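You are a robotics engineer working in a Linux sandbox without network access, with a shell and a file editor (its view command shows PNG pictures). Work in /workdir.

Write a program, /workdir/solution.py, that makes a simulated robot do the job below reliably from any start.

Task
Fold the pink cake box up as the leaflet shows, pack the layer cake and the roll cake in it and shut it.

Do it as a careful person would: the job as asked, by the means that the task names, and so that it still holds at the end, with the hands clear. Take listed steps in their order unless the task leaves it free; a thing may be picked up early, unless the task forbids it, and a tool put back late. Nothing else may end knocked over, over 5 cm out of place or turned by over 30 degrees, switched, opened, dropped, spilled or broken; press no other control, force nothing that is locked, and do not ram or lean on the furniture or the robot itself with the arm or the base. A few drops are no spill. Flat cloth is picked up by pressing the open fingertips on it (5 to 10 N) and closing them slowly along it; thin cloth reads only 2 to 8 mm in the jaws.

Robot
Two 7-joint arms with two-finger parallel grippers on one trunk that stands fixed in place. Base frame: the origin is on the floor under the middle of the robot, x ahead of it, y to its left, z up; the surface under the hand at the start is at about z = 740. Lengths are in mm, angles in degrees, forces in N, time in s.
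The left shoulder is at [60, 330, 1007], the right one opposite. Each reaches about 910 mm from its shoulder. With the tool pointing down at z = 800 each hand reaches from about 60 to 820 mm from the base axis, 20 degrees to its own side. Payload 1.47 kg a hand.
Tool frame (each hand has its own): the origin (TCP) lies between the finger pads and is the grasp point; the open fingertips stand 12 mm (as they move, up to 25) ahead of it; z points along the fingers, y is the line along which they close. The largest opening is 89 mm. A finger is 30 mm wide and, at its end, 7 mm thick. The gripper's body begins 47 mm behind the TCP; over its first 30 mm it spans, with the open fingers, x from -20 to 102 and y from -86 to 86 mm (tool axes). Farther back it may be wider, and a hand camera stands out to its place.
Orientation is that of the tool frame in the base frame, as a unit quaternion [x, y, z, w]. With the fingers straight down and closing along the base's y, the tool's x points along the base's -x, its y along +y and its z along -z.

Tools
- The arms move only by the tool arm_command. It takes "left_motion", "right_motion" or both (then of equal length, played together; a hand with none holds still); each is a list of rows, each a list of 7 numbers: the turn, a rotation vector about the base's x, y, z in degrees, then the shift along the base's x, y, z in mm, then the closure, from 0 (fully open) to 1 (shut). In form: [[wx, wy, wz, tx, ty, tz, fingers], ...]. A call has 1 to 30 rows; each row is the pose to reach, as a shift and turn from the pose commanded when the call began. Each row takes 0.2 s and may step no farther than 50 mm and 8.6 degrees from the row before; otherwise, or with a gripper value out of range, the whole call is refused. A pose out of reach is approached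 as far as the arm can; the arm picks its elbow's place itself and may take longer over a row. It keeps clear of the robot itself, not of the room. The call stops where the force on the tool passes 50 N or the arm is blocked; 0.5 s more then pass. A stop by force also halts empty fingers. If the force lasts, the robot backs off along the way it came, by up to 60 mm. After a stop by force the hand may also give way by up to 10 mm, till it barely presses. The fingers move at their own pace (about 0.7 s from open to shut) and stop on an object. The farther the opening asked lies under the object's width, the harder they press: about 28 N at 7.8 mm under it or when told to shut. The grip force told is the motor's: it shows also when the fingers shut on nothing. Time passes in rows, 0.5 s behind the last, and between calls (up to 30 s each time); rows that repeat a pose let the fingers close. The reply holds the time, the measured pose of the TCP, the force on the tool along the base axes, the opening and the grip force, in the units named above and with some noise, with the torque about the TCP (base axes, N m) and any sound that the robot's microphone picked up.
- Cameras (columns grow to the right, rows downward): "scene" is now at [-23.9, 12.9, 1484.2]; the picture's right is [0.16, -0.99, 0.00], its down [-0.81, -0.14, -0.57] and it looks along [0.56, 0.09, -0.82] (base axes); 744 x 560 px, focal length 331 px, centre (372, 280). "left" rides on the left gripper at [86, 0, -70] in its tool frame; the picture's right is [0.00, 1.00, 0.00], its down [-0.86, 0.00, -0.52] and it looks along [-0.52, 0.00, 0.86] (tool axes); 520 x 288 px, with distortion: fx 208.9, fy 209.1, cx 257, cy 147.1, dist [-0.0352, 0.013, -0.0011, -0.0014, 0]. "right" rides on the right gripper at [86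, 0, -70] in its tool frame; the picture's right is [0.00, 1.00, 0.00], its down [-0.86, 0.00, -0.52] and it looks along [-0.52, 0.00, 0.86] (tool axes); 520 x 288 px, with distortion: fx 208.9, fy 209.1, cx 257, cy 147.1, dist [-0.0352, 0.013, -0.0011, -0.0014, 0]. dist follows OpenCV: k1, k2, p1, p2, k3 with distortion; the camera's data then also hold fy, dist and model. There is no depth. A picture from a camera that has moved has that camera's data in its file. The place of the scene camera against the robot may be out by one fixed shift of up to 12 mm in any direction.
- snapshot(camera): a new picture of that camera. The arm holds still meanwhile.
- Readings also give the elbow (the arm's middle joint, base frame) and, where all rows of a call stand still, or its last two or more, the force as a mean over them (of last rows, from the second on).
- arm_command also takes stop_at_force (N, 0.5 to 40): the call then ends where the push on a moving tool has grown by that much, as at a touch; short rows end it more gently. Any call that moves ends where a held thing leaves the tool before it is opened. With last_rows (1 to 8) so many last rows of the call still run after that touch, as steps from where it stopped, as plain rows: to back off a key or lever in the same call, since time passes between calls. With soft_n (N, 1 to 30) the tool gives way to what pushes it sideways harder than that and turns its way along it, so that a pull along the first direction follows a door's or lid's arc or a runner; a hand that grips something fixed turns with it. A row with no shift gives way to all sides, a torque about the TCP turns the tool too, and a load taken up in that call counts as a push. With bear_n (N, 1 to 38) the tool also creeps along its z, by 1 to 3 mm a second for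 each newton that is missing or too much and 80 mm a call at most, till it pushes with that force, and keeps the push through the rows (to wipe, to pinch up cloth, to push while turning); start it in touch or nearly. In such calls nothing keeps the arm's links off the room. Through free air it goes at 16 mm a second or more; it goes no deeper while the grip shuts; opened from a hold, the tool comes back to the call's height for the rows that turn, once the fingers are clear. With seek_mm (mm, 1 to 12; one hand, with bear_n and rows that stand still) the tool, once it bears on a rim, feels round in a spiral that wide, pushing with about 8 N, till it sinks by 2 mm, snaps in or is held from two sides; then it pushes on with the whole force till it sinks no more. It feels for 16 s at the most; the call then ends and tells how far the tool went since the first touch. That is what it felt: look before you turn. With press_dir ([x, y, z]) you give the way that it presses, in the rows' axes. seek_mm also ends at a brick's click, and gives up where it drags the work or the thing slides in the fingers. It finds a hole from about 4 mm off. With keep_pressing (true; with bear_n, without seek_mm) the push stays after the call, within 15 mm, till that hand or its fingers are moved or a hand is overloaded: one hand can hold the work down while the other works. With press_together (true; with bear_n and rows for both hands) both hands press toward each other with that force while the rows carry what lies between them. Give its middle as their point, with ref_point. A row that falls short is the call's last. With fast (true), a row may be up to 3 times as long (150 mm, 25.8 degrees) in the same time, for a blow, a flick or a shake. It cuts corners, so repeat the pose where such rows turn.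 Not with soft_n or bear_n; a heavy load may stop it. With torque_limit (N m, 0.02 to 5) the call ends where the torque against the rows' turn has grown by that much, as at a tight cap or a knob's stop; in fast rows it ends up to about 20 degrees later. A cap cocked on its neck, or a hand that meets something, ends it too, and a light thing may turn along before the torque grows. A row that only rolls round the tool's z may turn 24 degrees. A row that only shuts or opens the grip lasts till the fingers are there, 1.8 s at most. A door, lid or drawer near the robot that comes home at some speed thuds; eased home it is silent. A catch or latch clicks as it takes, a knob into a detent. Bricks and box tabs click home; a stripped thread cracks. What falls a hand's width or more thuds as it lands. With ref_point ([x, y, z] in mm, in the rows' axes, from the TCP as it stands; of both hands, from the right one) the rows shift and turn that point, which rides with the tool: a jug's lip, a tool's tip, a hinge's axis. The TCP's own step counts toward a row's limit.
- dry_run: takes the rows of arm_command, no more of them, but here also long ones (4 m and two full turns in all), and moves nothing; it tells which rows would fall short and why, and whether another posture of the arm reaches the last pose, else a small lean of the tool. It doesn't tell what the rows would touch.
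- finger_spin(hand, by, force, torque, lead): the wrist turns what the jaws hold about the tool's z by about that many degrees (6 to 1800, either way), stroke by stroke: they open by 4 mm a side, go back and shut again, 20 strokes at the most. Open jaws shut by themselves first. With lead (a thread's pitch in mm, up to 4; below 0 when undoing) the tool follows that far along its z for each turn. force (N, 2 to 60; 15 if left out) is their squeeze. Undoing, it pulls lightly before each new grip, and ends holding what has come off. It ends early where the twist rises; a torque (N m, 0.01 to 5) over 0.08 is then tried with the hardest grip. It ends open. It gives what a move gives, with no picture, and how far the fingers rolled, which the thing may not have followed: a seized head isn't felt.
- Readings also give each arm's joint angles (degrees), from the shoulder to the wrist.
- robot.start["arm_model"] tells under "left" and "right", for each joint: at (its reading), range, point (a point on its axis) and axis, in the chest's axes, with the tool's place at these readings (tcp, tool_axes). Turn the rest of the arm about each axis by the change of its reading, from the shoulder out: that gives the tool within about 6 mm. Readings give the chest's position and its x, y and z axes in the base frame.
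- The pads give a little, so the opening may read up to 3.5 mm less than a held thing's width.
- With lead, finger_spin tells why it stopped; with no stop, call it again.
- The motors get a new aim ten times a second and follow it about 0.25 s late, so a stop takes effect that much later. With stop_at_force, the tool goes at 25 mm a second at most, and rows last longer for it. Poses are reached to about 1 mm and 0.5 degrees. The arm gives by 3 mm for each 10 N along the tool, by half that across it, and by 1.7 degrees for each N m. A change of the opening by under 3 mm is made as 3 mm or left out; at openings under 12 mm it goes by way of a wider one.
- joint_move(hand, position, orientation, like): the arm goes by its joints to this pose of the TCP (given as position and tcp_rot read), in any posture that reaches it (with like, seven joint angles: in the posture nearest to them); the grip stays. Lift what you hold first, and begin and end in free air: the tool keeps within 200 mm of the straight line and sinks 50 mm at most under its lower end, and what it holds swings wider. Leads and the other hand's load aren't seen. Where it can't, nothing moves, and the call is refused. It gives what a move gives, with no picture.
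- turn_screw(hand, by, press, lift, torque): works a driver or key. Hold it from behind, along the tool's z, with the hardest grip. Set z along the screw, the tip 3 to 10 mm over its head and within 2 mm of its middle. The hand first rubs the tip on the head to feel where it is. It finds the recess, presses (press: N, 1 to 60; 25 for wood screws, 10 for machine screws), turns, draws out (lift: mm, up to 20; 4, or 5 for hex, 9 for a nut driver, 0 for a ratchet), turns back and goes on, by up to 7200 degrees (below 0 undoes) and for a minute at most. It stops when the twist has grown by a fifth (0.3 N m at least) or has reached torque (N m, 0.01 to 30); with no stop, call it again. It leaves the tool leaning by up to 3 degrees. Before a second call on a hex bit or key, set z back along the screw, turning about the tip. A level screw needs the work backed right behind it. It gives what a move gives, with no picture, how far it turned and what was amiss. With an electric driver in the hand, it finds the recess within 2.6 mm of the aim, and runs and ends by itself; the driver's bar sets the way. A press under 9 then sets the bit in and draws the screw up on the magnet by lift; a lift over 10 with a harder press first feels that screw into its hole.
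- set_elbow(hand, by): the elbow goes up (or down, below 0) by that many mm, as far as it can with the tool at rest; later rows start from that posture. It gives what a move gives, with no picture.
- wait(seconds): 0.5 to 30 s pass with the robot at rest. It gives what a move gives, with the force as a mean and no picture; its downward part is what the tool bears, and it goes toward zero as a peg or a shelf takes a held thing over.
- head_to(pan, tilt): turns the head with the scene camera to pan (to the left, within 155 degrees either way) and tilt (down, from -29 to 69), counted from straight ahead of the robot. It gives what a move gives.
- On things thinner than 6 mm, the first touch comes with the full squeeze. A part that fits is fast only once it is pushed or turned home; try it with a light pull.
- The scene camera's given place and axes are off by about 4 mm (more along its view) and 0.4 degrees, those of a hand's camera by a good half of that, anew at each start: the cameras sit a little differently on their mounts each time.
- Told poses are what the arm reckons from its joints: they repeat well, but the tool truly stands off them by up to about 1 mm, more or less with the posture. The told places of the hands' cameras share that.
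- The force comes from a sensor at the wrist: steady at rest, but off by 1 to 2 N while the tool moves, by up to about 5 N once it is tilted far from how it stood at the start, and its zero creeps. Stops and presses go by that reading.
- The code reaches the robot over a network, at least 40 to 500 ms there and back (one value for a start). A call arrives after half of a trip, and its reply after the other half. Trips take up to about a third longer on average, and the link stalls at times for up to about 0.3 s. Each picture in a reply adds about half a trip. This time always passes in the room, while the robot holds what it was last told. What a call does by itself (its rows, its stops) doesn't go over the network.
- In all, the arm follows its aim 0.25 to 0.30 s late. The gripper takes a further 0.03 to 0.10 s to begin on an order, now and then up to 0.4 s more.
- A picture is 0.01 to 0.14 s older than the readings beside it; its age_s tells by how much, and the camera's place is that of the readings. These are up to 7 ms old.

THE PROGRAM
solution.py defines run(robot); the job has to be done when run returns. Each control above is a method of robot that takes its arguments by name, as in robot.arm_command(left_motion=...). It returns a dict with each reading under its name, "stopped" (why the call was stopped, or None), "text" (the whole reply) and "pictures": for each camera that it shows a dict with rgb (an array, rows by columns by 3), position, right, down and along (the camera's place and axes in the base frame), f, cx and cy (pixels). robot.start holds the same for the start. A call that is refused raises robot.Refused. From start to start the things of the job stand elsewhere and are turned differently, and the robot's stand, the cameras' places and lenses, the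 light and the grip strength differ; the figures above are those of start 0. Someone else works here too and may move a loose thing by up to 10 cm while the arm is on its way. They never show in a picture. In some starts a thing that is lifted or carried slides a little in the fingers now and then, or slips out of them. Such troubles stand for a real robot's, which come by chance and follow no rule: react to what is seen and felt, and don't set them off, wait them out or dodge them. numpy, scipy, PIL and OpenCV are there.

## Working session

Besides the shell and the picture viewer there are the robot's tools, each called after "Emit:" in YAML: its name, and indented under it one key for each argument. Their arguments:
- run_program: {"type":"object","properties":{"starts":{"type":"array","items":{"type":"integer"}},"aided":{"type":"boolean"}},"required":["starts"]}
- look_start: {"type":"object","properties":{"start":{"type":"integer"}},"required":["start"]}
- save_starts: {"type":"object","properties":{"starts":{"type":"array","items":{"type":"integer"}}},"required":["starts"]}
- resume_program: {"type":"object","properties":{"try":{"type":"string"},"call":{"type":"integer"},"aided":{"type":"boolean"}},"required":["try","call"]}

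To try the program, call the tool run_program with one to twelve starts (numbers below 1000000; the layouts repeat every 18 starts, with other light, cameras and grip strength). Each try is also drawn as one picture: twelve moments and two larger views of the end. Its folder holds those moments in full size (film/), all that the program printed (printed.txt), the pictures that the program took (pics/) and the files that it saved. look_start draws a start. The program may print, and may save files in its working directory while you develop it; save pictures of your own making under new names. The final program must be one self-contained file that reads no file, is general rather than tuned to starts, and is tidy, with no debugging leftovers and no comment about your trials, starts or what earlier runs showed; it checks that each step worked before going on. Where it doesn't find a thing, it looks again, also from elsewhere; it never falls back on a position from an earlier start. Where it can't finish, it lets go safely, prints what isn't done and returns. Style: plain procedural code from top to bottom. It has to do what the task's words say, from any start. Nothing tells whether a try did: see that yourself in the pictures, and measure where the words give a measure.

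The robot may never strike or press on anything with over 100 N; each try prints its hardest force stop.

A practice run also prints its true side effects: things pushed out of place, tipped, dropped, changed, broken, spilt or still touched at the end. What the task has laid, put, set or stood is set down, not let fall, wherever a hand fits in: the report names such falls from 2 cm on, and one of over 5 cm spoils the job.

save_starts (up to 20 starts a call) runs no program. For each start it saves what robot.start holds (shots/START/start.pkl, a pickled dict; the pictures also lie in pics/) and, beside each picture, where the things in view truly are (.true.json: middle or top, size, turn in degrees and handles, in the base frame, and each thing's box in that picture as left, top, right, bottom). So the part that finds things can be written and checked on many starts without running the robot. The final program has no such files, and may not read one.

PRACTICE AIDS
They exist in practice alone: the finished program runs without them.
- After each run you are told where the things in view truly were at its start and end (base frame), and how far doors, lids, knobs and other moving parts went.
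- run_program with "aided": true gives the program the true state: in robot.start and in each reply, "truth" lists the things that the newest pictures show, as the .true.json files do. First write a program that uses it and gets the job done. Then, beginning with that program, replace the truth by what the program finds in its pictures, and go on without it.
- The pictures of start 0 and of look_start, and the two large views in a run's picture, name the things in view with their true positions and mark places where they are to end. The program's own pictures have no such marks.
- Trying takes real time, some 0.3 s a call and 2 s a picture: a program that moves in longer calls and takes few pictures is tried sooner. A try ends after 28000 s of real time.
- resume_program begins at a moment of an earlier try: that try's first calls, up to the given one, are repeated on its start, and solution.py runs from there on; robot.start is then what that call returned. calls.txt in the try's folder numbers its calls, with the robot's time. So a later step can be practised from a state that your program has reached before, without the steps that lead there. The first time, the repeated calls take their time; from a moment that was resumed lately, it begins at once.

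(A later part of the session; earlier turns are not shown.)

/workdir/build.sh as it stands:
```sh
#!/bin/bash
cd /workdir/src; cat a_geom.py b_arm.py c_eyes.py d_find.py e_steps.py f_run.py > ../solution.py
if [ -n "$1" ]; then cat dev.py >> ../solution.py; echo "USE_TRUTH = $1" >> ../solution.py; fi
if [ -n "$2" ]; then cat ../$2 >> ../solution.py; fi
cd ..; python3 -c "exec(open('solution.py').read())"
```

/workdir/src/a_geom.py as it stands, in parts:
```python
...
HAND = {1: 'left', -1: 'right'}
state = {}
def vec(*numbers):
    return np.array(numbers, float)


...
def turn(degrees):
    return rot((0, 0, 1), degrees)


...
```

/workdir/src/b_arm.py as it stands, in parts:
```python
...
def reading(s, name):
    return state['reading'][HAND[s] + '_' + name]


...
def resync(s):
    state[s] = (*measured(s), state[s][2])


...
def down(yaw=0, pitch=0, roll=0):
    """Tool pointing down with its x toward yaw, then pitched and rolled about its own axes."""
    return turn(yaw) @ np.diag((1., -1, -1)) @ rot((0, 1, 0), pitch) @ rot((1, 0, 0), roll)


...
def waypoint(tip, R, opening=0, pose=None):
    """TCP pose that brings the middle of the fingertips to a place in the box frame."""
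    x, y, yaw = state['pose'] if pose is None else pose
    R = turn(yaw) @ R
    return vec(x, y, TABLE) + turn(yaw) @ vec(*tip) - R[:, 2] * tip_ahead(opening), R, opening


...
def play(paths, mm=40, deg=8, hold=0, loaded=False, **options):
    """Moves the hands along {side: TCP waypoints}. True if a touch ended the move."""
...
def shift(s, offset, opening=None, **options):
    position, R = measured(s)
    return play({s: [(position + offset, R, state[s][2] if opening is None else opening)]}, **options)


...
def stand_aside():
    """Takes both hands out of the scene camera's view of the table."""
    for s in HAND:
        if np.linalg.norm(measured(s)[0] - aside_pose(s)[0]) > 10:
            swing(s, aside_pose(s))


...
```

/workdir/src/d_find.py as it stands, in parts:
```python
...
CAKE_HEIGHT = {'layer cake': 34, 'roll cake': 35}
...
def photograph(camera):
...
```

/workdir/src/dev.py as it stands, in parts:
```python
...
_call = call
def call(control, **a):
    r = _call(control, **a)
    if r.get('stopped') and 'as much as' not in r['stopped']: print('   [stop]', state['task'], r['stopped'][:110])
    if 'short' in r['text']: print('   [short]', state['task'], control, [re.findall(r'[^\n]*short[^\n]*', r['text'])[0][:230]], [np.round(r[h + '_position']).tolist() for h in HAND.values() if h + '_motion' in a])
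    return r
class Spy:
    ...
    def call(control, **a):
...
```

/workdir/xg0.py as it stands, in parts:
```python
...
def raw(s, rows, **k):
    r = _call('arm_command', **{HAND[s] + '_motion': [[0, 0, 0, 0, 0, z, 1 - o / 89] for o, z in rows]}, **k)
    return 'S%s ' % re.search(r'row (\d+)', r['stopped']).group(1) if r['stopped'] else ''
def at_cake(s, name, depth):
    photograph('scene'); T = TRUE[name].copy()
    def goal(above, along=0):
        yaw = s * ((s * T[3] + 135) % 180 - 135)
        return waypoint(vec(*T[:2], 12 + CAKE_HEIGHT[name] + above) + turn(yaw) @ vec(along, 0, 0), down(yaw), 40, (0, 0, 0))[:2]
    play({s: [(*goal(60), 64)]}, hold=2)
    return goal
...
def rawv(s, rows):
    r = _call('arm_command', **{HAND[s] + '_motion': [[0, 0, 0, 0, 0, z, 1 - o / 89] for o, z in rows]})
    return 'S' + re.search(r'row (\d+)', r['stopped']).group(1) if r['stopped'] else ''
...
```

```bash
cd /workdir && cat > xg.py <<'EOF'
exec(open('/workdir/xg0.py').read())
print = builtins.print
def cake_true(name):
    t = state['reading']['truth']; t = t.get('things', t) if isinstance(t, dict) else t
    return next(x for x in t if x['name'] == name)
def pack_and_shut():
  rng = np.random.default_rng(int(abs(state['reading']['right_position'][0] * 10)))
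  for s, name, w, depth in ((1, 'layer cake', 37.0, 29), (-1, 'roll cake', 38.0, 27)):
    goal = at_cake(s, name, depth); out = []; ests = []
    for n in range(16):
        call('wait', seconds=0.5); c = cake_true(name); yaw = s * ((s * c['yaw'] + 135) % 180 - 135)
        P = vec(*c['centre'][:2], 12 + CAKE_HEIGHT[name] - depth) + turn(yaw) @ vec(rng.uniform(-3, 3), rng.uniform(-1.5, 1.5), 0)
        p, R, _ = waypoint(P, down(yaw + rng.uniform(-1.5, 1.5)), 40, (0, 0, 0))
        play({s: [(p, R, 50)]}, hold=2, mm=25)
        t0 = state['reading']['time_s']; S = rawv(s, [(w, 0)] * 5); dt = state['reading']['time_s'] - t0; resync(s)
        S += rawv(s, [(w, 5), (w, 10), (w, 15)] + [(w, 15)] * 4).lower(); ws = []
        for j in range(3):
            ws.append((reading(s, 'gripper_width'), reading(s, 'gripper_force')))
            if j < 2: S += rawv(s, [(w, 0)]).lower()
        up = cake_true(name)['centre'][2] - c['centre'][2]
        W, F = np.mean(ws, 0); est = W + F / 0.55; ests.append(est)
        out.append('%s%s%.0f/%.1f' % (S, '' if up > 11 else '!', W, F))
        resync(s); _call('arm_command', **{HAND[s] + '_motion': [[0, 0, 0, *((p - state[s][0]) * f).tolist(), 1 - w / 89] for f in (0.4, 0.7, 0.95)]})
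        raw(s, [(50, 0)]); resync(s); state[s] = (*state[s][:2], 50)
        if est < 39.3: break
    print(name[:5], ' '.join(out), cake_true(name).get('size'))
    shift(s, vec(0, 0, 80), 56)
  stand_aside(); call('head_to', pan=150, tilt=-20); photograph('scene')
EOF
./build.sh False xg.py
```

```text
(no output)
```

Emit:
run_program:
  starts: [4,6,11,0,1,24,43,44,45,46,47,48]
  aided: true

```text
start 4: the program ran to its end; ended at 128 s after 77 calls; force stops 0; side effects: none; picture: runs/102_start4/film.png
truly, at the start (base frame, mm): pink cake box middle [562.0, -28.0, 741.0], turned -108.0 degrees; layer cake middle [671.0, 388.0, 769.0], turned -150.0 degrees; pink cake box inside top [566.0, -29.0, 742.0], turned -108.0 degrees; roll cake middle [711.0, -298.0, 769.0], turned -155.0 degrees; pink cake box left front ear middle [513.0, 116.0, 741.0], turned to -0.0 degrees (shut 90.0, open 0.0); pink cake box front wall middle [474.0, 1.0, 741.0], turned to 0.0 degrees (shut 90.0, open 0.0); pink cake box left outer wall middle [601.0, 91.0, 741.0], turned to 0.0 degrees (shut 90.0, open 0.0); pink cake box left wall top middle [610.0, 121.0, 741.0], turned to 0.0 degrees (shut 90.0, open 0.0); pink cake box left inner wall middle [620.0, 150.0, 741.0], turned to 0.0 degrees (shut 90.0, open 0.0); pink cake box right front ear middle [438.0, -115.0, 741.0], turned to -0.0 degrees (shut 90.0, open 0.0); pink cake box left back ear middle [686.0, 60.0, 741.0], turned to 0.0 degrees (shut 90.0, open 0.0); pink cake box back wall middle [650.0, -57.0, 741.0], turned to -0.0 degrees (shut 90.0, open 0.0); pink cake box right outer wall middle [523.0, -147.0, 741.0], turned to 0.0 degrees (shut 90.0, open 0.0); pink cake box right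 wall top middle [513.0, -176.0, 741.0], turned to 0.0 degrees (shut 90.0, open 0.0); black work board middle [671.0, 388.0, 746.0], turned -150.0 degrees
truly, at the end (base frame, mm): pink cake box middle [562.0, -28.0, 741.0], turned -108.0 degrees; layer cake middle [672.0, 386.0, 769.0], turned -152.0 degrees; pink cake box inside top [566.0, -29.0, 742.0], turned -108.0 degrees; roll cake middle [711.0, -299.0, 769.0], turned -155.0 degrees; pink cake box right inner wall middle [504.0, -206.0, 741.0], turned to 0.0 degrees (shut 90.0, open 0.0); pink cake box right wall top middle [513.0, -176.0, 741.0], turned to 0.0 degrees (shut 90.0, open 0.0); pink cake box right front ear middle [438.0, -115.0, 741.0], turned to -0.0 degrees (shut 90.0, open 0.0); black work board middle [671.0, 388.0, 746.0], turned -150.0 degrees; pink cake box right outer wall middle [523.0, -147.0, 741.0], turned to 0.0 degrees (shut 90.0, open 0.0)
truly, parts that move: pink cake box left front ear turns from 90 (shut) to 0 (open) degrees: -0 at the start, -0 to -0 on the way, -0 at the end; pink cake box front wall turns from 90 (shut) to 0 (open) degrees: 0 at the start, 0 to 0 on the way, 0 at the end; pink cake box left outer wall turns from 90 (shut) to 0 (open) degrees: 0 at the start, 0 to 0 on the way, 0 at the end; pink cake box left wall top turns from 90 (shut) to 0 (open) degrees: 0 at the start, 0 to 0 on the way, 0 at the end; pink cake box left inner wall turns from 90 (shut) to 0 (open) degrees: 0 at the start, 0 to 0 on the way, 0 at the end; pink cake box right front ear turns from 90 (shut) to 0 (open) degrees: -0 at the start, -0 to -0 on the way, -0 at the end; pink cake box left back ear turns from 90 (shut) to 0 (open) degrees: 0 at the start, 0 to 0 on the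 way, 0 at the end; pink cake box back wall turns from 90 (shut) to 0 (open) degrees: -0 at the start, -0 to -0 on the way, -0 at the end
layer 38/1.9 38/1.8 S4!37/0.8 [140.0, 42.0, 34.0]
roll  38/1.0 S438/0.9 S438/0.9 38/0.9 37/1.1 [140.0, 42.0, 35.0]
The box is folded, packed and shut.

start 6: the program ran to its end; ended at 137 s after 85 calls; force stops 0; side effects: layer cake broken; picture: runs/102_start6/film.png
truly, at the start (base frame, mm): pink cake box middle [547.0, 90.0, 741.0], turned -106.0 degrees; layer cake middle [638.0, 435.0, 769.0], turned -50.0 degrees; pink cake box inside top [550.0, 88.0, 742.0], turned -106.0 degrees; roll cake middle [618.0, -220.0, 769.0], turned -93.0 degrees; pink cake box right inner wall middle [495.0, -90.0, 741.0], turned to 0.0 degrees (shut 90.0, open 0.0); pink cake box right wall top middle [503.0, -61.0, 741.0], turned to 0.0 degrees (shut 90.0, open 0.0); pink cake box left front ear middle [493.0, 232.0, 741.0], turned to -0.0 degrees (shut 90.0, open 0.0); pink cake box right outer wall middle [512.0, -31.0, 741.0], turned to 0.0 degrees (shut 90.0, open 0.0); pink cake box right front ear middle [425.0, -2.0, 741.0], turned to -0.0 degrees (shut 90.0, open 0.0); pink cake box left inner wall middle [598.0, 269.0, 741.0], turned to 0.0 degrees (shut 90.0, open 0.0); pink cake box left wall top middle [590.0, 240.0, 741.0], turned to 0.0 degrees (shut 90.0, open 0.0); pink cake box left outer wall middle [581.0, 210.0, 741.0], turned to 0.0 degrees (shut 90.0, open 0.0); red work board middle [618.0, -220.0, 746.0], turned -93.0 degrees; pink cake box right back ear middle [600.0, -53.0, 741.0], turned to 0.0 degrees (shut 90.0, open 0.0); black work board middle [638.0, 435.0, 746.0], turned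 -50.0 degrees; pink cake box front wall middle [458.0, 115.0, 741.0], turned to 0.0 degrees (shut 90.0, open 0.0)
truly, at the end (base frame, mm): pink cake box middle [547.0, 90.0, 741.0], turned -106.0 degrees; layer cake middle [633.0, 433.0, 769.0], turned -48.0 degrees; pink cake box inside top [550.0, 88.0, 742.0], turned -106.0 degrees; roll cake middle [619.0, -221.0, 769.0], turned -93.0 degrees; pink cake box left front ear middle [493.0, 232.0, 741.0], turned to -0.0 degrees (shut 90.0, open 0.0); black work board middle [638.0, 435.0, 746.0], turned -50.0 degrees; pink cake box left inner wall middle [598.0, 269.0, 741.0], turned to 0.0 degrees (shut 90.0, open 0.0); pink cake box left wall top middle [590.0, 240.0, 741.0], turned to 0.0 degrees (shut 90.0, open 0.0); pink cake box left outer wall middle [581.0, 210.0, 741.0], turned to 0.0 degrees (shut 90.0, open 0.0); pink cake box front wall middle [458.0, 115.0, 741.0], turned to 0.0 degrees (shut 90.0, open 0.0)
truly, parts that move: pink cake box right inner wall turns from 90 (shut) to 0 (open) degrees: 0 at the start, 0 to 0 on the way, 0 at the end; pink cake box right wall top turns from 90 (shut) to 0 (open) degrees: 0 at the start, 0 to 0 on the way, 0 at the end; pink cake box left front ear turns from 90 (shut) to 0 (open) degrees: -0 at the start, -0 to -0 on the way, -0 at the end; pink cake box right outer wall turns from 90 (shut) to 0 (open) degrees: 0 at the start, 0 to 0 on the way, 0 at the end; pink cake box right front ear turns from 90 (shut) to 0 (open) degrees: -0 at the start, -0 to -0 on the way, -0 at the end; pink cake box left inner wall turns from 90 (shut) to 0 (open) degrees: 0 at the start, 0 to 0 on the way, 0 at the end; pink cake box left wall top turns from 90 (shut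) to 0 (open) degrees: 0 at the start, 0 to 0 on the way, 0 at the end; pink cake box left outer wall turns from 90 (shut) to 0 (open) degrees: 0 at the start, 0 to 0 on the way, 0 at the end
layer 36/3.5 38/2.0 35/4.3 S3!37/1.2 !37/0.8 [140.0, 42.0, 34.0]
roll  S4!38/0.6 37/1.5 38/0.8 37/1.3 [140.0, 42.0, 35.0]
The box is folded, packed and shut.

start 11: the program ran to its end; ended at 154 s after 117 calls; force stops 0; side effects: none; picture: runs/102_start11/film.png
truly, at the start (base frame, mm): pink cake box middle [448.0, -61.0, 741.0], turned -58.0 degrees; layer cake middle [550.0, 293.0, 769.0], turned 99.0 degrees; pink cake box inside top [451.0, -59.0, 742.0], turned -58.0 degrees; roll cake middle [561.0, -373.0, 769.0], turned 14.0 degrees; pink cake box left back ear middle [461.0, 91.0, 741.0], turned to 0.0 degrees (shut 90.0, open 0.0); pink cake box left lid wing middle [548.0, 131.0, 741.0], turned to 0.0 degrees (shut 90.0, open 0.0); pink cake box left outer wall middle [382.0, 45.0, 741.0], turned to 0.0 degrees (shut 90.0, open 0.0); pink cake box right front ear middle [435.0, -212.0, 741.0], turned to -0.0 degrees (shut 90.0, open 0.0); pink cake box left wall top middle [365.0, 72.0, 741.0], turned to 0.0 degrees (shut 90.0, open 0.0); pink cake box back wall middle [526.0, -12.0, 741.0], turned to -0.0 degrees (shut 90.0, open 0.0); pink cake box left inner wall middle [349.0, 98.0, 741.0], turned to 0.0 degrees (shut 90.0, open 0.0); pink cake box lid middle [604.0, 37.0, 741.0], turned to 0.0 degrees (shut 90.0, open 0.0); pink cake box right inner wall middle [547.0, -219.0, 741.0], turned to 0.0 degrees (shut 90.0, open 0.0); pink cake box right wall top middle [530.0, -193.0, 741.0], turned to 0.0 degrees (shut 90.0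, open 0.0); pink cake box right outer wall middle [514.0, -167.0, 741.0], turned to 0.0 degrees (shut 90.0, open 0.0); red work board middle [561.0, -373.0, 746.0], turned 14.0 degrees
truly, at the end (base frame, mm): pink cake box middle [448.0, -61.0, 741.0], turned -58.0 degrees; layer cake middle [549.0, 293.0, 769.0], turned 100.0 degrees; pink cake box inside top [451.0, -59.0, 742.0], turned -58.0 degrees; roll cake middle [562.0, -375.0, 769.0], turned 17.0 degrees; red work board middle [561.0, -373.0, 746.0], turned 14.0 degrees; pink cake box right front ear middle [435.0, -212.0, 741.0], turned to -0.0 degrees (shut 90.0, open 0.0); black work board middle [550.0, 293.0, 746.0], turned 99.0 degrees; pink cake box right inner wall middle [547.0, -219.0, 741.0], turned to 0.0 degrees (shut 90.0, open 0.0); pink cake box right wall top middle [530.0, -193.0, 741.0], turned to 0.0 degrees (shut 90.0, open 0.0); pink cake box front wall middle [369.0, -109.0, 741.0], turned to 0.0 degrees (shut 90.0, open 0.0); pink cake box right outer wall middle [514.0, -167.0, 741.0], turned to 0.0 degrees (shut 90.0, open 0.0); pink cake box left inner wall middle [349.0, 98.0, 741.0], turned to 0.0 degrees (shut 90.0, open 0.0)
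truly, parts that move: pink cake box left back ear turns from 90 (shut) to 0 (open) degrees: 0 at the start, 0 to 0 on the way, 0 at the end; pink cake box left lid wing turns from 90 (shut) to 0 (open) degrees: 0 at the start, 0 to 0 on the way, 0 at the end; pink cake box left outer wall turns from 90 (shut) to 0 (open) degrees: 0 at the start, 0 to 0 on the way, 0 at the end; pink cake box right front ear turns from 90 (shut) to 0 (open) degrees: -0 at the start, -0 to -0 on the way, -0 at the end; pink cake box left wall top turns from 90 (shut) to 0 (open) degrees: 0 at the start, 0 to 0 on the way, 0 at the end; pink cake box back wall turns from 90 (shut) to 0 (open) degrees: -0 at the start, -0 to -0 on the way, -0 at the end; pink cake box left inner wall turns from 90 (shut) to 0 (open) degrees: 0 at the start, 0 to 0 on the way, 0 at the end; pink cake box lid turns from 90 (shut) to 0 (open) degrees: 0 at the start, 0 to 0 on the way, 0 at the end
layer s1!37/1.7 s137/1.9 37/1.7 37/2.4 S4!36/1.6 [140.0, 42.0, 34.0]
roll  38/1.2 37/2.5 37/1.8 38/1.8 S538/0.9 38/0.7 37/1.3 s438/0.8 [140.0, 42.0, 35.0]
The box is folded, packed and shut.

start 0: the program ran to its end; ended at 191 s after 149 calls; force stops 0; side effects: none; picture: runs/102_start0/film.png
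truly, at the start (base frame, mm): pink cake box middle [434.0, 80.0, 741.0], turned -120.0 degrees; layer cake middle [655.0, 398.0, 769.0], turned -51.0 degrees; pink cake box inside top [438.0, 78.0, 742.0], turned -120.0 degrees; roll cake middle [618.0, -226.0, 769.0], turned 132.0 degrees; pink cake box left front ear middle [416.0, 231.0, 741.0], turned to -0.0 degrees (shut 90.0, open 0.0); pink cake box left inner wall middle [528.0, 242.0, 741.0], turned to 0.0 degrees (shut 90.0, open 0.0); pink cake box left wall top middle [512.0, 216.0, 741.0], turned to 0.0 degrees (shut 90.0, open 0.0); pink cake box left outer wall middle [497.0, 188.0, 741.0], turned to 0.0 degrees (shut 90.0, open 0.0); pink cake box front wall middle [354.0, 126.0, 741.0], turned to 0.0 degrees (shut 90.0, open 0.0); pink cake box left back ear middle [574.0, 140.0, 741.0], turned to 0.0 degrees (shut 90.0, open 0.0); black work board middle [655.0, 398.0, 746.0], turned -51.0 degrees; pink cake box back wall middle [514.0, 34.0, 741.0], turned to -0.0 degrees (shut 90.0, open 0.0); pink cake box left lid wing middle [650.0, 82.0, 741.0], turned to 0.0 degrees (shut 90.0, open 0.0); pink cake box right front ear middle [295.0, 20.0, 741.0], turned to -0.0 degrees (shut 90.0, open 0.0); bread plate middle [470.0, -950.0, 795.0], turned 0.0 degrees; pink cake box right outer wall middle [372.0, -28.0, 741.0], turned to 0.0 degrees (shut 90.0, open 0.0)
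truly, at the end (base frame, mm): pink cake box middle [434.0, 80.0, 741.0], turned -120.0 degrees; layer cake middle [650.0, 393.0, 769.0], turned -50.0 degrees; pink cake box inside top [438.0, 78.0, 742.0], turned -120.0 degrees; roll cake middle [620.0, -224.0, 769.0], turned 136.0 degrees; pink cake box left front ear middle [416.0, 231.0, 741.0], turned to -0.0 degrees (shut 90.0, open 0.0); pink cake box left inner wall middle [528.0, 242.0, 741.0], turned to 0.0 degrees (shut 90.0, open 0.0); pink cake box left wall top middle [512.0, 216.0, 741.0], turned to 0.0 degrees (shut 90.0, open 0.0); pink cake box left outer wall middle [497.0, 188.0, 741.0], turned to 0.0 degrees (shut 90.0, open 0.0); pink cake box front wall middle [354.0, 126.0, 741.0], turned to 0.0 degrees (shut 90.0, open 0.0); black work board middle [655.0, 398.0, 746.0], turned -51.0 degrees; pink cake box right inner wall middle [341.0, -82.0, 741.0], turned to 0.0 degrees (shut 90.0, open 0.0)
truly, parts that move: pink cake box left front ear turns from 90 (shut) to 0 (open) degrees: -0 at the start, -0 to -0 on the way, -0 at the end; pink cake box left inner wall turns from 90 (shut) to 0 (open) degrees: 0 at the start, 0 to 0 on the way, 0 at the end; pink cake box left wall top turns from 90 (shut) to 0 (open) degrees: 0 at the start, 0 to 0 on the way, 0 at the end; pink cake box left outer wall turns from 90 (shut) to 0 (open) degrees: 0 at the start, 0 to 0 on the way, 0 at the end; pink cake box front wall turns from 90 (shut) to 0 (open) degrees: 0 at the start, 0 to 0 on the way, 0 at the end; pink cake box left back ear turns from 90 (shut) to 0 (open) degrees: 0 at the start, 0 to 0 on the way, 0 at the end; pink cake box back wall turns from 90 (shut) to 0 (open) degrees: -0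 at the start, -0 to -0 on the way, -0 at the end; pink cake box left lid wing turns from 90 (shut) to 0 (open) degrees: 0 at the start, 0 to 0 on the way, 0 at the end
layer 38/1.9 37/2.1 36/2.8 37/2.0 S5s1!38/1.8 s6!37/1.9 s4!38/2.2 S4!37/1.2 [140.0, 42.0, 34.0]
roll  38/0.9 37/2.0 S538/0.7 s3!38/0.8 37/1.1 S338/0.7 S538/0.7 S5!39/0.7 38/0.5 [140.0, 42.0, 35.0]
The box is folded, packed and shut.

start 1: the program ran to its end; ended at 310 s after 229 calls; force stops 0; side effects: none; picture: runs/102_start1/film.png
truly, at the start (base frame, mm): pink cake box middle [550.0, -13.0, 741.0], turned -92.0 degrees; layer cake middle [731.0, 365.0, 769.0], turned -19.0 degrees; pink cake box inside top [554.0, -13.0, 742.0], turned -92.0 degrees; roll cake middle [679.0, -310.0, 769.0], turned -159.0 degrees
truly, at the end (base frame, mm): pink cake box middle [550.0, -13.0, 741.0], turned -92.0 degrees; pink cake box left front ear middle [464.0, 112.0, 741.0], turned to -0.0 degrees (shut 90.0, open 0.0); pink cake box left inner wall middle [557.0, 174.0, 741.0], turned to 0.0 degrees (shut 90.0, open 0.0)
truly, parts that move: pink cake box left front ear turns from 90 (shut) to 0 (open) degrees: -0 at the start, -0 to -0 on the way, -0 at the end; pink cake box left inner wall turns from 90 (shut) to 0 (open) degrees: 0 at the start, 0 to 0 on the way, 0 at the end; pink cake box right inner wall turns from 90 (shut) to 0 (open) degrees: 0 at the start, 0 to 0 on the way, 0 at the end; pink cake box right front ear turns from 90 (shut) to 0 (open) degrees: -0 at the start, -0 to -0 on the way, -0 at the end; pink cake box right wall top turns from 90 (shut) to 0 (open) degrees: 0 at the start, 0 to 0 on the way, 0 at the end; pink cake box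 left back ear turns from 90 (shut) to 0 (open) degrees: 0 at the start, 0 to 0 on the way, 0 at the end; pink cake box left lid wing turns from 90 (shut) to 0 (open) degrees: 0 at the start, 0 to 0 on the way, 0 at the end; pink cake box left wall top turns from 90 (shut) to 0 (open) degrees: 0 at the start, 0 to 0 on the way, 0 at the end
layer 38/1.9 38/2.4 s5!38/1.8 38/1.8 37/2.1 s7!37/1.9 38/1.9 37/1.7 s6!38/1.8 38/2.0 s7!38/1.7 38/1.9 37/2.1 !38/1.9 37/1.9 s6!38/1.7 [140.0, 42.0, 34.0]
roll  38/1.0 S537/1.7 38/0.9 38/1.2 S538/0.7 38/0.5 S538/1.0 38/0.6 S538/1.0 36/2.2 38/0.6 [140.0, 42.0, 35.0]
The box is folded, packed and shut.

start 24: the program ran to its end; ended at 147 s after 101 calls; force stops 0; side effects: layer cake broken; picture: runs/102_start24/film.png
truly, at the start (base frame, mm): pink cake box middle [547.0, 90.0, 741.0], turned -106.0 degrees; layer cake middle [638.0, 435.0, 769.0], turned -50.0 degrees; pink cake box inside top [550.0, 88.0, 742.0], turned -106.0 degrees; roll cake middle [618.0, -220.0, 769.0], turned -93.0 degrees; pink cake box right inner wall middle [495.0, -90.0, 741.0], turned to 0.0 degrees (shut 90.0, open 0.0); pink cake box right wall top middle [503.0, -61.0, 741.0], turned to 0.0 degrees (shut 90.0, open 0.0); pink cake box right outer wall middle [512.0, -31.0, 741.0], turned to 0.0 degrees (shut 90.0, open 0.0); pink cake box right front ear middle [425.0, -2.0, 741.0], turned to -0.0 degrees (shut 90.0, open 0.0); pink cake box right back ear middle [600.0, -53.0, 741.0], turned to 0.0 degrees (shut 90.0, open 0.0); red work board middle [618.0, -220.0, 746.0], turned -93.0 degrees; pink cake box front wall middle [458.0, 115.0, 741.0], turned to 0.0 degrees (shut 90.0, open 0.0); pink cake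 box left front ear middle [493.0, 232.0, 741.0], turned to -0.0 degrees (shut 90.0, open 0.0); pink cake box back wall middle [635.0, 64.0, 741.0], turned to -0.0 degrees (shut 90.0, open 0.0); pink cake box right lid wing middle [695.0, -67.0, 741.0], turned to 0.0 degrees (shut 90.0, open 0.0); pink cake box left outer wall middle [581.0, 210.0, 741.0], turned to 0.0 degrees (shut 90.0, open 0.0); pink cake box left wall top middle [590.0, 240.0, 741.0], turned to 0.0 degrees (shut 90.0, open 0.0)
truly, at the end (base frame, mm): pink cake box middle [547.0, 90.0, 741.0], turned -106.0 degrees; layer cake middle [639.0, 436.0, 769.0], turned -49.0 degrees; pink cake box inside top [550.0, 88.0, 742.0], turned -106.0 degrees; roll cake middle [617.0, -220.0, 769.0], turned -95.0 degrees; pink cake box left front ear middle [493.0, 232.0, 741.0], turned to -0.0 degrees (shut 90.0, open 0.0); black work board middle [638.0, 435.0, 746.0], turned -50.0 degrees; pink cake box left inner wall middle [598.0, 269.0, 741.0], turned to 0.0 degrees (shut 90.0, open 0.0); pink cake box left wall top middle [590.0, 240.0, 741.0], turned to 0.0 degrees (shut 90.0, open 0.0); pink cake box left outer wall middle [581.0, 210.0, 741.0], turned to 0.0 degrees (shut 90.0, open 0.0); pink cake box front wall middle [458.0, 115.0, 741.0], turned to 0.0 degrees (shut 90.0, open 0.0)
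truly, parts that move: pink cake box right inner wall turns from 90 (shut) to 0 (open) degrees: 0 at the start, 0 to 0 on the way, 0 at the end; pink cake box right wall top turns from 90 (shut) to 0 (open) degrees: 0 at the start, 0 to 0 on the way, 0 at the end; pink cake box right outer wall turns from 90 (shut) to 0 (open) degrees: 0 at the start, 0 to 0 on the way, 0 at the end; pink cake box right front ear turns from 90 (shut) to 0 (open) degrees: -0 at the start, -0 to -0 on the way, -0 at the end; pink cake box right back ear turns from 90 (shut) to 0 (open) degrees: 0 at the start, 0 to 0 on the way, 0 at the end; pink cake box front wall turns from 90 (shut) to 0 (open) degrees: 0 at the start, 0 to 0 on the way, 0 at the end; pink cake box left front ear turns from 90 (shut) to 0 (open) degrees: -0 at the start, -0 to -0 on the way, -0 at the end; pink cake box back wall turns from 90 (shut) to 0 (open) degrees: -0 at the start, -0 to -0 on the way, -0 at the end
layer 38/1.7 37/2.0 37/2.2 !38/2.2 37/2.1 S4!38/0.9 s5!36/1.6 S5!37/0.8 [140.0, 42.0, 34.0]
roll  38/1.4 38/2.2 S538/0.5 [140.0, 42.0, 35.0]
The box is folded, packed and shut.

start 43: the program ran to its end; ended at 176 s after 125 calls; force stops 0; side effects: none; picture: runs/102_start43/film.png
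truly, at the start (base frame, mm): pink cake box middle [517.0, -22.0, 741.0], turned -125.0 degrees; layer cake middle [707.0, 318.0, 769.0], turned -7.0 degrees; pink cake box inside top [521.0, -24.0, 742.0], turned -125.0 degrees; roll cake middle [695.0, -264.0, 771.0], turned -152.0 degrees
truly, at the end (base frame, mm): layer cake middle [710.0, 315.0, 769.0], turned -5.0 degrees; pink cake box right inner wall middle [411.0, -176.0, 741.0], turned to -0.0 degrees (shut 90.0, open 0.0); pink cake box right wall top middle [428.0, -150.0, 741.0], turned to -0.0 degrees (shut 90.0, open 0.0); pink cake box right outer wall middle [446.0, -125.0, 741.0], turned to 0.1 degrees (shut 90.0, open 0.0)
truly, parts that move: pink cake box right inner wall turns from 90 (shut) to 0 (open) degrees: -0 at the start, -0 to -0 on the way, -0 at the end; pink cake box right wall top turns from 90 (shut) to 0 (open) degrees: -0 at the start, -0 to -0 on the way, -0 at the end; pink cake box right back ear turns from 90 (shut) to 0 (open) degrees: 0 at the start, 0 to 0.1 on the way, 0.1 at the end; pink cake box right outer wall turns from 90 (shut) to 0 (open) degrees: 0.1 at the start, 0.1 to 0.1 on the way, 0.1 at the end; pink cake box left inner wall turns from 90 (shut) to 0 (open) degrees: -0 at the start, -0 to -0 on the way, -0 at the end; pink cake box left wall top turns from 90 (shut) to 0 (open) degrees: -0 at the start, -0 to -0 on the way, -0 at the end; pink cake box left outer wall turns from 90 (shut) to 0 (open) degrees: -0 at the start, -0 to -0 on the way, -0 at the end; pink cake box left front ear turns from 90 (shut) to 0 (open) degrees: -0 at the start, -0 to -0 on the way, -0 at the end
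layer 38/2.1 38/2.2 S338/1.5 38/2.3 37/2.5 38/2.2 37/2.5 38/2.4 37/2.3 S437/1.4 [140.0, 42.0, 34.0]
roll  38/1.2 37/1.7 S4!38/0.6 38/0.4 [140.0, 42.0, 35.0]
The box is folded, packed and shut.

start 44: the program ran to its end; ended at 348 s after 269 calls; force stops 0; side effects: none; picture: runs/102_start44/film.png
truly, at the start (base frame, mm): pink cake box middle [504.0, -22.0, 741.0], turned -111.0 degrees; layer cake middle [657.0, 383.0, 769.0], turned -27.0 degrees; pink cake box inside top [507.0, -23.0, 742.0], turned -111.0 degrees; roll cake middle [612.0, -313.0, 769.0], turned -51.0 degrees; pink cake box right inner wall middle [437.0, -197.0, 741.0], turned to 0.0 degrees (shut 90.0, open 0.0); pink cake box right wall top middle [448.0, -168.0, 741.0], turned to 0.0 degrees (shut 90.0, open 0.0); pink cake box right outer wall middle [459.0, -139.0, 741.0], turned to 0.0 degrees (shut 90.0, open 0.0); pink cake box right front ear middle [375.0, -104.0, 741.0], turned to -0.0 degrees (shut 90.0, open 0.0); pink cake box right back ear middle [546.0, -168.0, 741.0], turned to 0.0 degrees (shut 90.0, open 0.0); pink cake box front wall middle [417.0, 11.0, 741.0], turned to 0.0 degrees (shut 90.0, open 0.0); pink cake box right lid wing middle [639.0, -190.0, 741.0], turned to 0.0 degrees (shut 90.0, open 0.0); red work board middle [612.0, -313.0, 746.0], turned -51.0 degrees; pink cake box back wall middle [590.0, -55.0, 741.0], turned to -0.0 degrees (shut 90.0, open 0.0); pink cake box lid middle [676.0, -87.0, 741.0], turned to 0.0 degrees (shut 90.0, open 0.0); pink cake box left outer wall middle [548.0, 95.0, 741.0], turned to 0.0 degrees (shut 90.0, open 0.0); pink cake box left front ear middle [461.0, 124.0, 741.0], turned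 to -0.0 degrees (shut 90.0, open 0.0)
truly, at the end (base frame, mm): pink cake box middle [504.0, -22.0, 741.0], turned -111.0 degrees; layer cake middle [660.0, 388.0, 769.0], turned -26.0 degrees; pink cake box right inner wall middle [437.0, -197.0, 741.0], turned to 0.0 degrees (shut 90.0, open 0.0); pink cake box right wall top middle [448.0, -168.0, 741.0], turned to 0.0 degrees (shut 90.0, open 0.0); pink cake box right outer wall middle [459.0, -139.0, 741.0], turned to 0.0 degrees (shut 90.0, open 0.0); pink cake box right front ear middle [375.0, -104.0, 741.0], turned to -0.0 degrees (shut 90.0, open 0.0); black work board middle [658.0, 383.0, 746.0], turned -27.0 degrees; pink cake box left front ear middle [461.0, 124.0, 741.0], turned to -0.0 degrees (shut 90.0, open 0.0)
truly, parts that move: pink cake box right inner wall turns from 90 (shut) to 0 (open) degrees: 0 at the start, 0 to 0 on the way, 0 at the end; pink cake box right wall top turns from 90 (shut) to 0 (open) degrees: 0 at the start, 0 to 0 on the way, 0 at the end; pink cake box right outer wall turns from 90 (shut) to 0 (open) degrees: 0 at the start, 0 to 0 on the way, 0 at the end; pink cake box right front ear turns from 90 (shut) to 0 (open) degrees: -0 at the start, -0 to -0 on the way, -0 at the end; pink cake box right back ear turns from 90 (shut) to 0 (open) degrees: 0 at the start, 0 to 0 on the way, 0 at the end; pink cake box front wall turns from 90 (shut) to 0 (open) degrees: 0 at the start, 0 to 0 on the way, 0 at the end; pink cake box right lid wing turns from 90 (shut) to 0 (open) degrees: 0 at the start, 0 to 0 on the way, 0 at the end; pink cake box back wall turns from 90 (shut) to 0 (open) degrees: -0 at the start, -0 to -0 on the way, -0 at the end
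layer 38/1.4 38/1.8 38/1.6 38/2.0 38/1.9 38/2.3 s3!38/1.8 38/2.0 38/2.0 38/1.9 38/1.8 38/1.9 38/1.8 38/2.1 38/1.9 38/2.1 [140.0, 42.0, 34.0]
roll  38/1.0 38/1.2 39/1.2 38/1.2 39/1.3 38/1.8 39/1.3 38/1.5 39/1.2 38/1.3 s738/1.6 38/1.5 38/1.5 38/1.3 39/1.3 38/1.4 [140.0, 42.0, 35.0]
The box is folded, packed and shut.

start 45: the program ran to its end; ended at 238 s after 181 calls; force stops 0; side effects: none; picture: runs/102_start45/film.png
truly, at the start (base frame, mm): pink cake box middle [377.0, 116.0, 741.0], turned -81.0 degrees; layer cake middle [523.0, 374.0, 769.0], turned 102.0 degrees; pink cake box inside top [381.0, 117.0, 742.0], turned -81.0 degrees; roll cake middle [607.0, -270.0, 769.0], turned 150.0 degrees; pink cake box left back ear middle [448.0, 250.0, 741.0], turned to 0.0 degrees (shut 90.0, open 0.0); black work board middle [523.0, 374.0, 746.0], turned 102.0 degrees; pink cake box left lid wing middle [544.0, 253.0, 741.0], turned to 0.0 degrees (shut 90.0, open 0.0); pink cake box right inner wall middle [407.0, -69.0, 741.0], turned to 0.0 degrees (shut 90.0, open 0.0); pink cake box left wall top middle [353.0, 270.0, 741.0], turned to 0.0 degrees (shut 90.0, open 0.0); pink cake box left inner wall middle [348.0, 301.0, 741.0], turned to 0.0 degrees (shut 90.0, open 0.0); pink cake box right wall top middle [402.0, -38.0, 741.0], turned to 0.0 degrees (shut 90.0, open 0.0); pink cake box left outer wall middle [358.0, 239.0, 741.0], turned to 0.0 degrees (shut 90.0, open 0.0); pink cake box right outer wall middle [397.0, -8.0, 741.0], turned to 0.0 degrees (shut 90.0, open 0.0); pink cake box right back ear middle [486.0, 10.0, 741.0], turned to 0.0 degrees (shut 90.0, open 0.0); pink cake box back wall middle [469.0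, 130.0, 741.0], turned to -0.0 degrees (shut 90.0, open 0.0); pink cake box lid middle [559.0, 145.0, 741.0], turned to 0.0 degrees (shut 90.0, open 0.0)
truly, at the end (base frame, mm): pink cake box middle [377.0, 116.0, 741.0], turned -81.0 degrees; layer cake middle [526.0, 375.0, 769.0], turned 100.0 degrees; pink cake box inside top [381.0, 117.0, 742.0], turned -81.0 degrees; pink cake box left inner wall middle [348.0, 301.0, 741.0], turned to 0.0 degrees (shut 90.0, open 0.0); pink cake box left wall top middle [353.0, 270.0, 741.0], turned to 0.0 degrees (shut 90.0, open 0.0); pink cake box left outer wall middle [358.0, 239.0, 741.0], turned to 0.0 degrees (shut 90.0, open 0.0); black work board middle [523.0, 374.0, 746.0], turned 102.0 degrees; pink cake box left back ear middle [448.0, 250.0, 741.0], turned to 0.0 degrees (shut 90.0, open 0.0); pink cake box left lid wing middle [544.0, 253.0, 741.0], turned to 0.0 degrees (shut 90.0, open 0.0); pink cake box back wall middle [469.0, 130.0, 741.0], turned to -0.0 degrees (shut 90.0, open 0.0)
truly, parts that move: pink cake box left back ear turns from 90 (shut) to 0 (open) degrees: 0 at the start, 0 to 0 on the way, 0 at the end; pink cake box left lid wing turns from 90 (shut) to 0 (open) degrees: 0 at the start, 0 to 0 on the way, 0 at the end; pink cake box right inner wall turns from 90 (shut) to 0 (open) degrees: 0 at the start, 0 to 0 on the way, 0 at the end; pink cake box left wall top turns from 90 (shut) to 0 (open) degrees: 0 at the start, 0 to 0 on the way, 0 at the end; pink cake box left inner wall turns from 90 (shut) to 0 (open) degrees: 0 at the start, 0 to 0 on the way, 0 at the end; pink cake box right wall top turns from 90 (shut) to 0 (open) degrees: 0 at the start, 0 to 0 on the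 way, 0 at the end; pink cake box left outer wall turns from 90 (shut) to 0 (open) degrees: 0 at the start, 0 to 0 on the way, 0 at the end; pink cake box right outer wall turns from 90 (shut) to 0 (open) degrees: 0 at the start, 0 to 0 on the way, 0 at the end
layer s6!38/2.0 s7!38/2.0 !38/2.0 38/1.9 s3!38/2.4 37/2.4 s538/2.0 38/2.3 38/1.8 37/2.4 s4!38/1.9 36/2.6 37/2.1 37/2.7 s1!38/2.4 s1!38/2.1 [140.0, 42.0, 34.0]
roll  38/1.0 38/1.9 38/1.8 38/1.5 S5!38/0.4 [140.0, 42.0, 35.0]
The box is folded, packed and shut.

start 46: the program ran to its end; ended at 235 s after 181 calls; force stops 0; side effects: none; picture: runs/102_start46/film.png
truly, at the start (base frame, mm): pink cake box middle [459.0, -34.0, 741.0], turned -64.0 degrees; layer cake middle [636.0, 352.0, 769.0], turned -112.0 degrees; pink cake box inside top [463.0, -32.0, 742.0], turned -64.0 degrees; roll cake middle [673.0, -283.0, 769.0], turned 68.0 degrees; pink cake box left back ear middle [488.0, 115.0, 741.0], turned to 0.0 degrees (shut 90.0, open 0.0); pink cake box left lid wing middle [579.0, 146.0, 741.0], turned to 0.0 degrees (shut 90.0, open 0.0); pink cake box left wall top middle [391.0, 107.0, 741.0], turned to 0.0 degrees (shut 90.0, open 0.0); pink cake box left inner wall middle [377.0, 134.0, 741.0], turned to 0.0 degrees (shut 90.0, open 0.0); pink cake box left outer wall middle [404.0, 78.0, 741.0], turned to 0.0 degrees (shut 90.0, open 0.0); pink cake box back wall middle [542.0, 6.0, 741.0], turned to -0.0 degrees (shut 90.0, open 0.0); pink cake box lid middle [624.0, 46.0, 741.0], turned to 0.0 degrees (shut 90.0, open 0.0); pink cake box left front ear middle [324.0, 36.0, 741.0], turned to -0.0 degrees (shut 90.0, open 0.0); black work board middle [636.0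, 352.0, 746.0], turned -112.0 degrees; pink cake box tuck flap middle [704.0, 85.0, 741.0], turned to -0.0 degrees (shut 90.0, open 0.0); pink cake box front wall middle [376.0, -74.0, 741.0], turned to 0.0 degrees (shut 90.0, open 0.0); pink cake box right lid wing middle [674.0, -51.0, 741.0], turned to 0.0 degrees (shut 90.0, open 0.0)
truly, at the end (base frame, mm): pink cake box middle [459.0, -34.0, 741.0], turned -64.0 degrees; layer cake middle [642.0, 353.0, 769.0], turned -111.0 degrees; pink cake box inside top [463.0, -32.0, 742.0], turned -64.0 degrees; roll cake middle [680.0, -284.0, 769.0], turned 66.0 degrees; pink cake box right front ear middle [430.0, -183.0, 741.0], turned to -0.0 degrees (shut 90.0, open 0.0); pink cake box left inner wall middle [377.0, 134.0, 741.0], turned to 0.0 degrees (shut 90.0, open 0.0); pink cake box right inner wall middle [541.0, -202.0, 741.0], turned to 0.0 degrees (shut 90.0, open 0.0); black work board middle [636.0, 352.0, 746.0], turned -112.0 degrees; pink cake box right wall top middle [527.0, -175.0, 741.0], turned to 0.0 degrees (shut 90.0, open 0.0); pink cake box left wall top middle [391.0, 107.0, 741.0], turned to 0.0 degrees (shut 90.0, open 0.0); pink cake box right outer wall middle [514.0, -146.0, 741.0], turned to 0.0 degrees (shut 90.0, open 0.0)
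truly, parts that move: pink cake box left back ear turns from 90 (shut) to 0 (open) degrees: 0 at the start, 0 to 0 on the way, 0 at the end; pink cake box left lid wing turns from 90 (shut) to 0 (open) degrees: 0 at the start, 0 to 0 on the way, 0 at the end; pink cake box left wall top turns from 90 (shut) to 0 (open) degrees: 0 at the start, 0 to 0 on the way, 0 at the end; pink cake box left inner wall turns from 90 (shut) to 0 (open) degrees: 0 at the start, 0 to 0 on the way, 0 at the end; pink cake box left outer wall turns from 90 (shut) to 0 (open) degrees: 0 at the start, 0 to 0 on the way, 0 at the end; pink cake box back wall turns from 90 (shut) to 0 (open) degrees: -0 at the start, -0 to -0 on the way, -0 at the end; pink cake box lid turns from 90 (shut) to 0 (open) degrees: 0 at the start, 0 to 0 on the way, 0 at the end; pink cake box left front ear turns from 90 (shut) to 0 (open) degrees: -0 at the start, -0 to -0 on the way, -0 at the end
layer 37/2.3 37/1.9 S5s5!38/1.6 s4!37/1.4 S5!37/1.3 s7!37/1.6 S5!37/1.6 S5!37/1.1 S5!37/1.3 s4!37/1.4 S5!37/1.1 [140.0, 42.0, 34.0]
roll  38/1.3 37/1.9 37/2.0 S538/1.0 38/0.9 37/1.4 38/0.9 S538/0.7 S5!39/0.6 S538/0.5 [140.0, 42.0, 35.0]
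The box is folded, packed and shut.

start 47: the program ran to its end; ended at 224 s after 157 calls; force stops 0; side effects: none; picture: runs/102_start47/film.png
truly, at the start (base frame, mm): pink cake box middle [448.0, -61.0, 741.0], turned -58.0 degrees; layer cake middle [550.0, 293.0, 769.0], turned 99.0 degrees; pink cake box inside top [451.0, -59.0, 742.0], turned -58.0 degrees; roll cake middle [561.0, -373.0, 769.0], turned 14.0 degrees; pink cake box right front ear middle [435.0, -212.0, 741.0], turned to -0.0 degrees (shut 90.0, open 0.0); pink cake box right inner wall middle [547.0, -219.0, 741.0], turned to 0.0 degrees (shut 90.0, open 0.0); red work board middle [561.0, -373.0, 746.0], turned 14.0 degrees; pink cake box right wall top middle [530.0, -193.0, 741.0], turned to 0.0 degrees (shut 90.0, open 0.0); pink cake box right outer wall middle [514.0, -167.0, 741.0], turned to 0.0 degrees (shut 90.0, open 0.0); pink cake box left back ear middle [461.0, 91.0, 741.0], turned to 0.0 degrees (shut 90.0, open 0.0); pink cake box left wall top middle [365.0, 72.0, 741.0], turned to 0.0 degrees (shut 90.0, open 0.0); pink cake box left inner wall middle [349.0, 98.0, 741.0], turned to 0.0 degrees (shut 90.0, open 0.0); pink cake box left lid wing middle [548.0, 131.0, 741.0], turned to 0.0 degrees (shut 90.0, open 0.0); pink cake box left outer wall middle [382.0, 45.0, 741.0], turned to 0.0 degrees (shut 90.0, open 0.0); pink cake box front wall middle [369.0, -109.0, 741.0], turned to 0.0 degrees (shut 90.0, open 0.0); pink cake box right back ear middle [589.0, -116.0, 741.0], turned to 0.0 degrees (shut 90.0, open 0.0)
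truly, at the end (base frame, mm): pink cake box middle [448.0, -61.0, 741.0], turned -58.0 degrees; layer cake middle [545.0, 290.0, 769.0], turned 100.0 degrees; pink cake box inside top [451.0, -59.0, 742.0], turned -58.0 degrees; roll cake middle [560.0, -371.0, 769.0], turned 13.0 degrees; red work board middle [561.0, -373.0, 746.0], turned 14.0 degrees; pink cake box right front ear middle [435.0, -212.0, 741.0], turned to -0.0 degrees (shut 90.0, open 0.0); black work board middle [549.0, 293.0, 746.0], turned 99.0 degrees; pink cake box right inner wall middle [547.0, -219.0, 741.0], turned to 0.0 degrees (shut 90.0, open 0.0); pink cake box right wall top middle [530.0, -193.0, 741.0], turned to 0.0 degrees (shut 90.0, open 0.0); pink cake box front wall middle [369.0, -109.0, 741.0], turned to 0.0 degrees (shut 90.0, open 0.0); pink cake box right outer wall middle [514.0, -167.0, 741.0], turned to 0.0 degrees (shut 90.0, open 0.0); pink cake box left inner wall middle [349.0, 98.0, 741.0], turned to 0.0 degrees (shut 90.0, open 0.0)
truly, parts that move: pink cake box right front ear turns from 90 (shut) to 0 (open) degrees: -0 at the start, -0 to -0 on the way, -0 at the end; pink cake box right inner wall turns from 90 (shut) to 0 (open) degrees: 0 at the start, 0 to 0 on the way, 0 at the end; pink cake box right wall top turns from 90 (shut) to 0 (open) degrees: 0 at the start, 0 to 0 on the way, 0 at the end; pink cake box right outer wall turns from 90 (shut) to 0 (open) degrees: 0 at the start, 0 to 0 on the way, 0 at the end; pink cake box left back ear turns from 90 (shut) to 0 (open) degrees: 0 at the start, 0 to 0 on the way, 0 at the end; pink cake box left wall top turns from 90 (shut) to 0 (open) degrees: 0 at the start, 0 to 0 on the way, 0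 at the end; pink cake box left inner wall turns from 90 (shut) to 0 (open) degrees: 0 at the start, 0 to 0 on the way, 0 at the end; pink cake box left lid wing turns from 90 (shut) to 0 (open) degrees: 0 at the start, 0 to 0 on the way, 0 at the end
layer 38/1.5 38/1.9 38/1.8 38/1.8 38/2.1 38/2.2 38/2.3 S4!37/0.6 [140.0, 42.0, 34.0]
roll  38/1.3 38/1.5 s3!39/1.2 38/1.2 S538/1.0 38/1.2 39/1.5 38/1.4 S538/1.4 S5s4!38/0.3 [140.0, 42.0, 35.0]
The box is folded, packed and shut.

start 48: the program ran to its end; ended at 280 s after 197 calls; force stops 0; side effects: none; picture: runs/102_start48/film.png
truly, at the start (base frame, mm): pink cake box middle [494.0, 118.0, 741.0], turned -109.0 degrees; layer cake middle [633.0, 423.0, 769.0], turned -23.0 degrees; pink cake box inside top [498.0, 117.0, 742.0], turned -109.0 degrees; roll cake middle [572.0, -272.0, 769.0], turned -15.0 degrees; pink cake box right inner wall middle [434.0, -59.0, 741.0], turned to 0.0 degrees (shut 90.0, open 0.0); pink cake box right wall top middle [444.0, -30.0, 741.0], turned to 0.0 degrees (shut 90.0, open 0.0); pink cake box right outer wall middle [454.0, 0.0, 741.0], turned to 0.0 degrees (shut 90.0, open 0.0); pink cake box right back ear middle [542.0, -26.0, 741.0], turned to 0.0 degrees (shut 90.0, open 0.0); pink cake box right front ear middle [369.0, 32.0, 741.0], turned to -0.0 degrees (shut 90.0, open 0.0); pink cake box left wall top middle [544.0, 266.0, 741.0], turned to 0.0 degrees (shut 90.0, open 0.0); pink cake box left outer wall middle [534.0, 237.0, 741.0], turned to 0.0 degrees (shut 90.0, open 0.0); pink cake box left front ear middle [446.0, 262.0, 741.0], turned to -0.0 degrees (shut 90.0, open 0.0); pink cake box left inner wall middle [554.0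, 295.0, 741.0], turned to 0.0 degrees (shut 90.0, open 0.0); pink cake box right lid wing middle [636.0, -45.0, 741.0], turned to 0.0 degrees (shut 90.0, open 0.0); pink cake box back wall middle [582.0, 89.0, 741.0], turned to -0.0 degrees (shut 90.0, open 0.0); pink cake box left back ear middle [619.0, 204.0, 741.0], turned to 0.0 degrees (shut 90.0, open 0.0)
truly, at the end (base frame, mm): pink cake box middle [494.0, 118.0, 741.0], turned -109.0 degrees; layer cake middle [634.0, 423.0, 769.0], turned -26.0 degrees; pink cake box inside top [498.0, 117.0, 742.0], turned -109.0 degrees; pink cake box left front ear middle [446.0, 262.0, 741.0], turned to -0.0 degrees (shut 90.0, open 0.0); pink cake box left inner wall middle [554.0, 295.0, 741.0], turned to 0.0 degrees (shut 90.0, open 0.0); pink cake box left wall top middle [544.0, 266.0, 741.0], turned to 0.0 degrees (shut 90.0, open 0.0); pink cake box left outer wall middle [534.0, 237.0, 741.0], turned to 0.0 degrees (shut 90.0, open 0.0); red work board middle [572.0, -272.0, 746.0], turned -15.0 degrees; pink cake box front wall middle [407.0, 147.0, 741.0], turned to 0.0 degrees (shut 90.0, open 0.0); black work board middle [634.0, 424.0, 746.0], turned -23.0 degrees
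truly, parts that move: pink cake box right inner wall turns from 90 (shut) to 0 (open) degrees: 0 at the start, 0 to 0 on the way, 0 at the end; pink cake box right wall top turns from 90 (shut) to 0 (open) degrees: 0 at the start, 0 to 0 on the way, 0 at the end; pink cake box right outer wall turns from 90 (shut) to 0 (open) degrees: 0 at the start, 0 to 0 on the way, 0 at the end; pink cake box right back ear turns from 90 (shut) to 0 (open) degrees: 0 at the start, 0 to 0 on the way, 0 at the end; pink cake box right front ear turns from 90 (shut) to 0 (open) degrees: -0 at the start, -0 to -0 on the way, -0 at the end; pink cake box left wall top turns from 90 (shut) to 0 (open) degrees: 0 at the start, 0 to 0 on the way, 0 at the end; pink cake box left outer wall turns from 90 (shut) to 0 (open) degrees: 0 at the start, 0 to 0 on the way, 0 at the end; pink cake box left front ear turns from 90 (shut) to 0 (open) degrees: -0 at the start, -0 to -0 on the way, -0 at the end
layer 38/1.8 38/1.9 37/2.7 38/2.1 37/2.0 37/2.7 37/2.2 S4!37/1.3 37/1.4 s6!37/1.5 37/1.9 s1!37/1.3 36/2.0 37/1.8 37/1.2 S5!38/0.8 [140.0, 42.0, 34.0]
roll  38/1.3 38/1.7 S538/1.6 38/1.5 S538/1.2 38/1.0 S5!38/0.2 [140.0, 42.0, 35.0]
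The box is folded, packed and shut.
```

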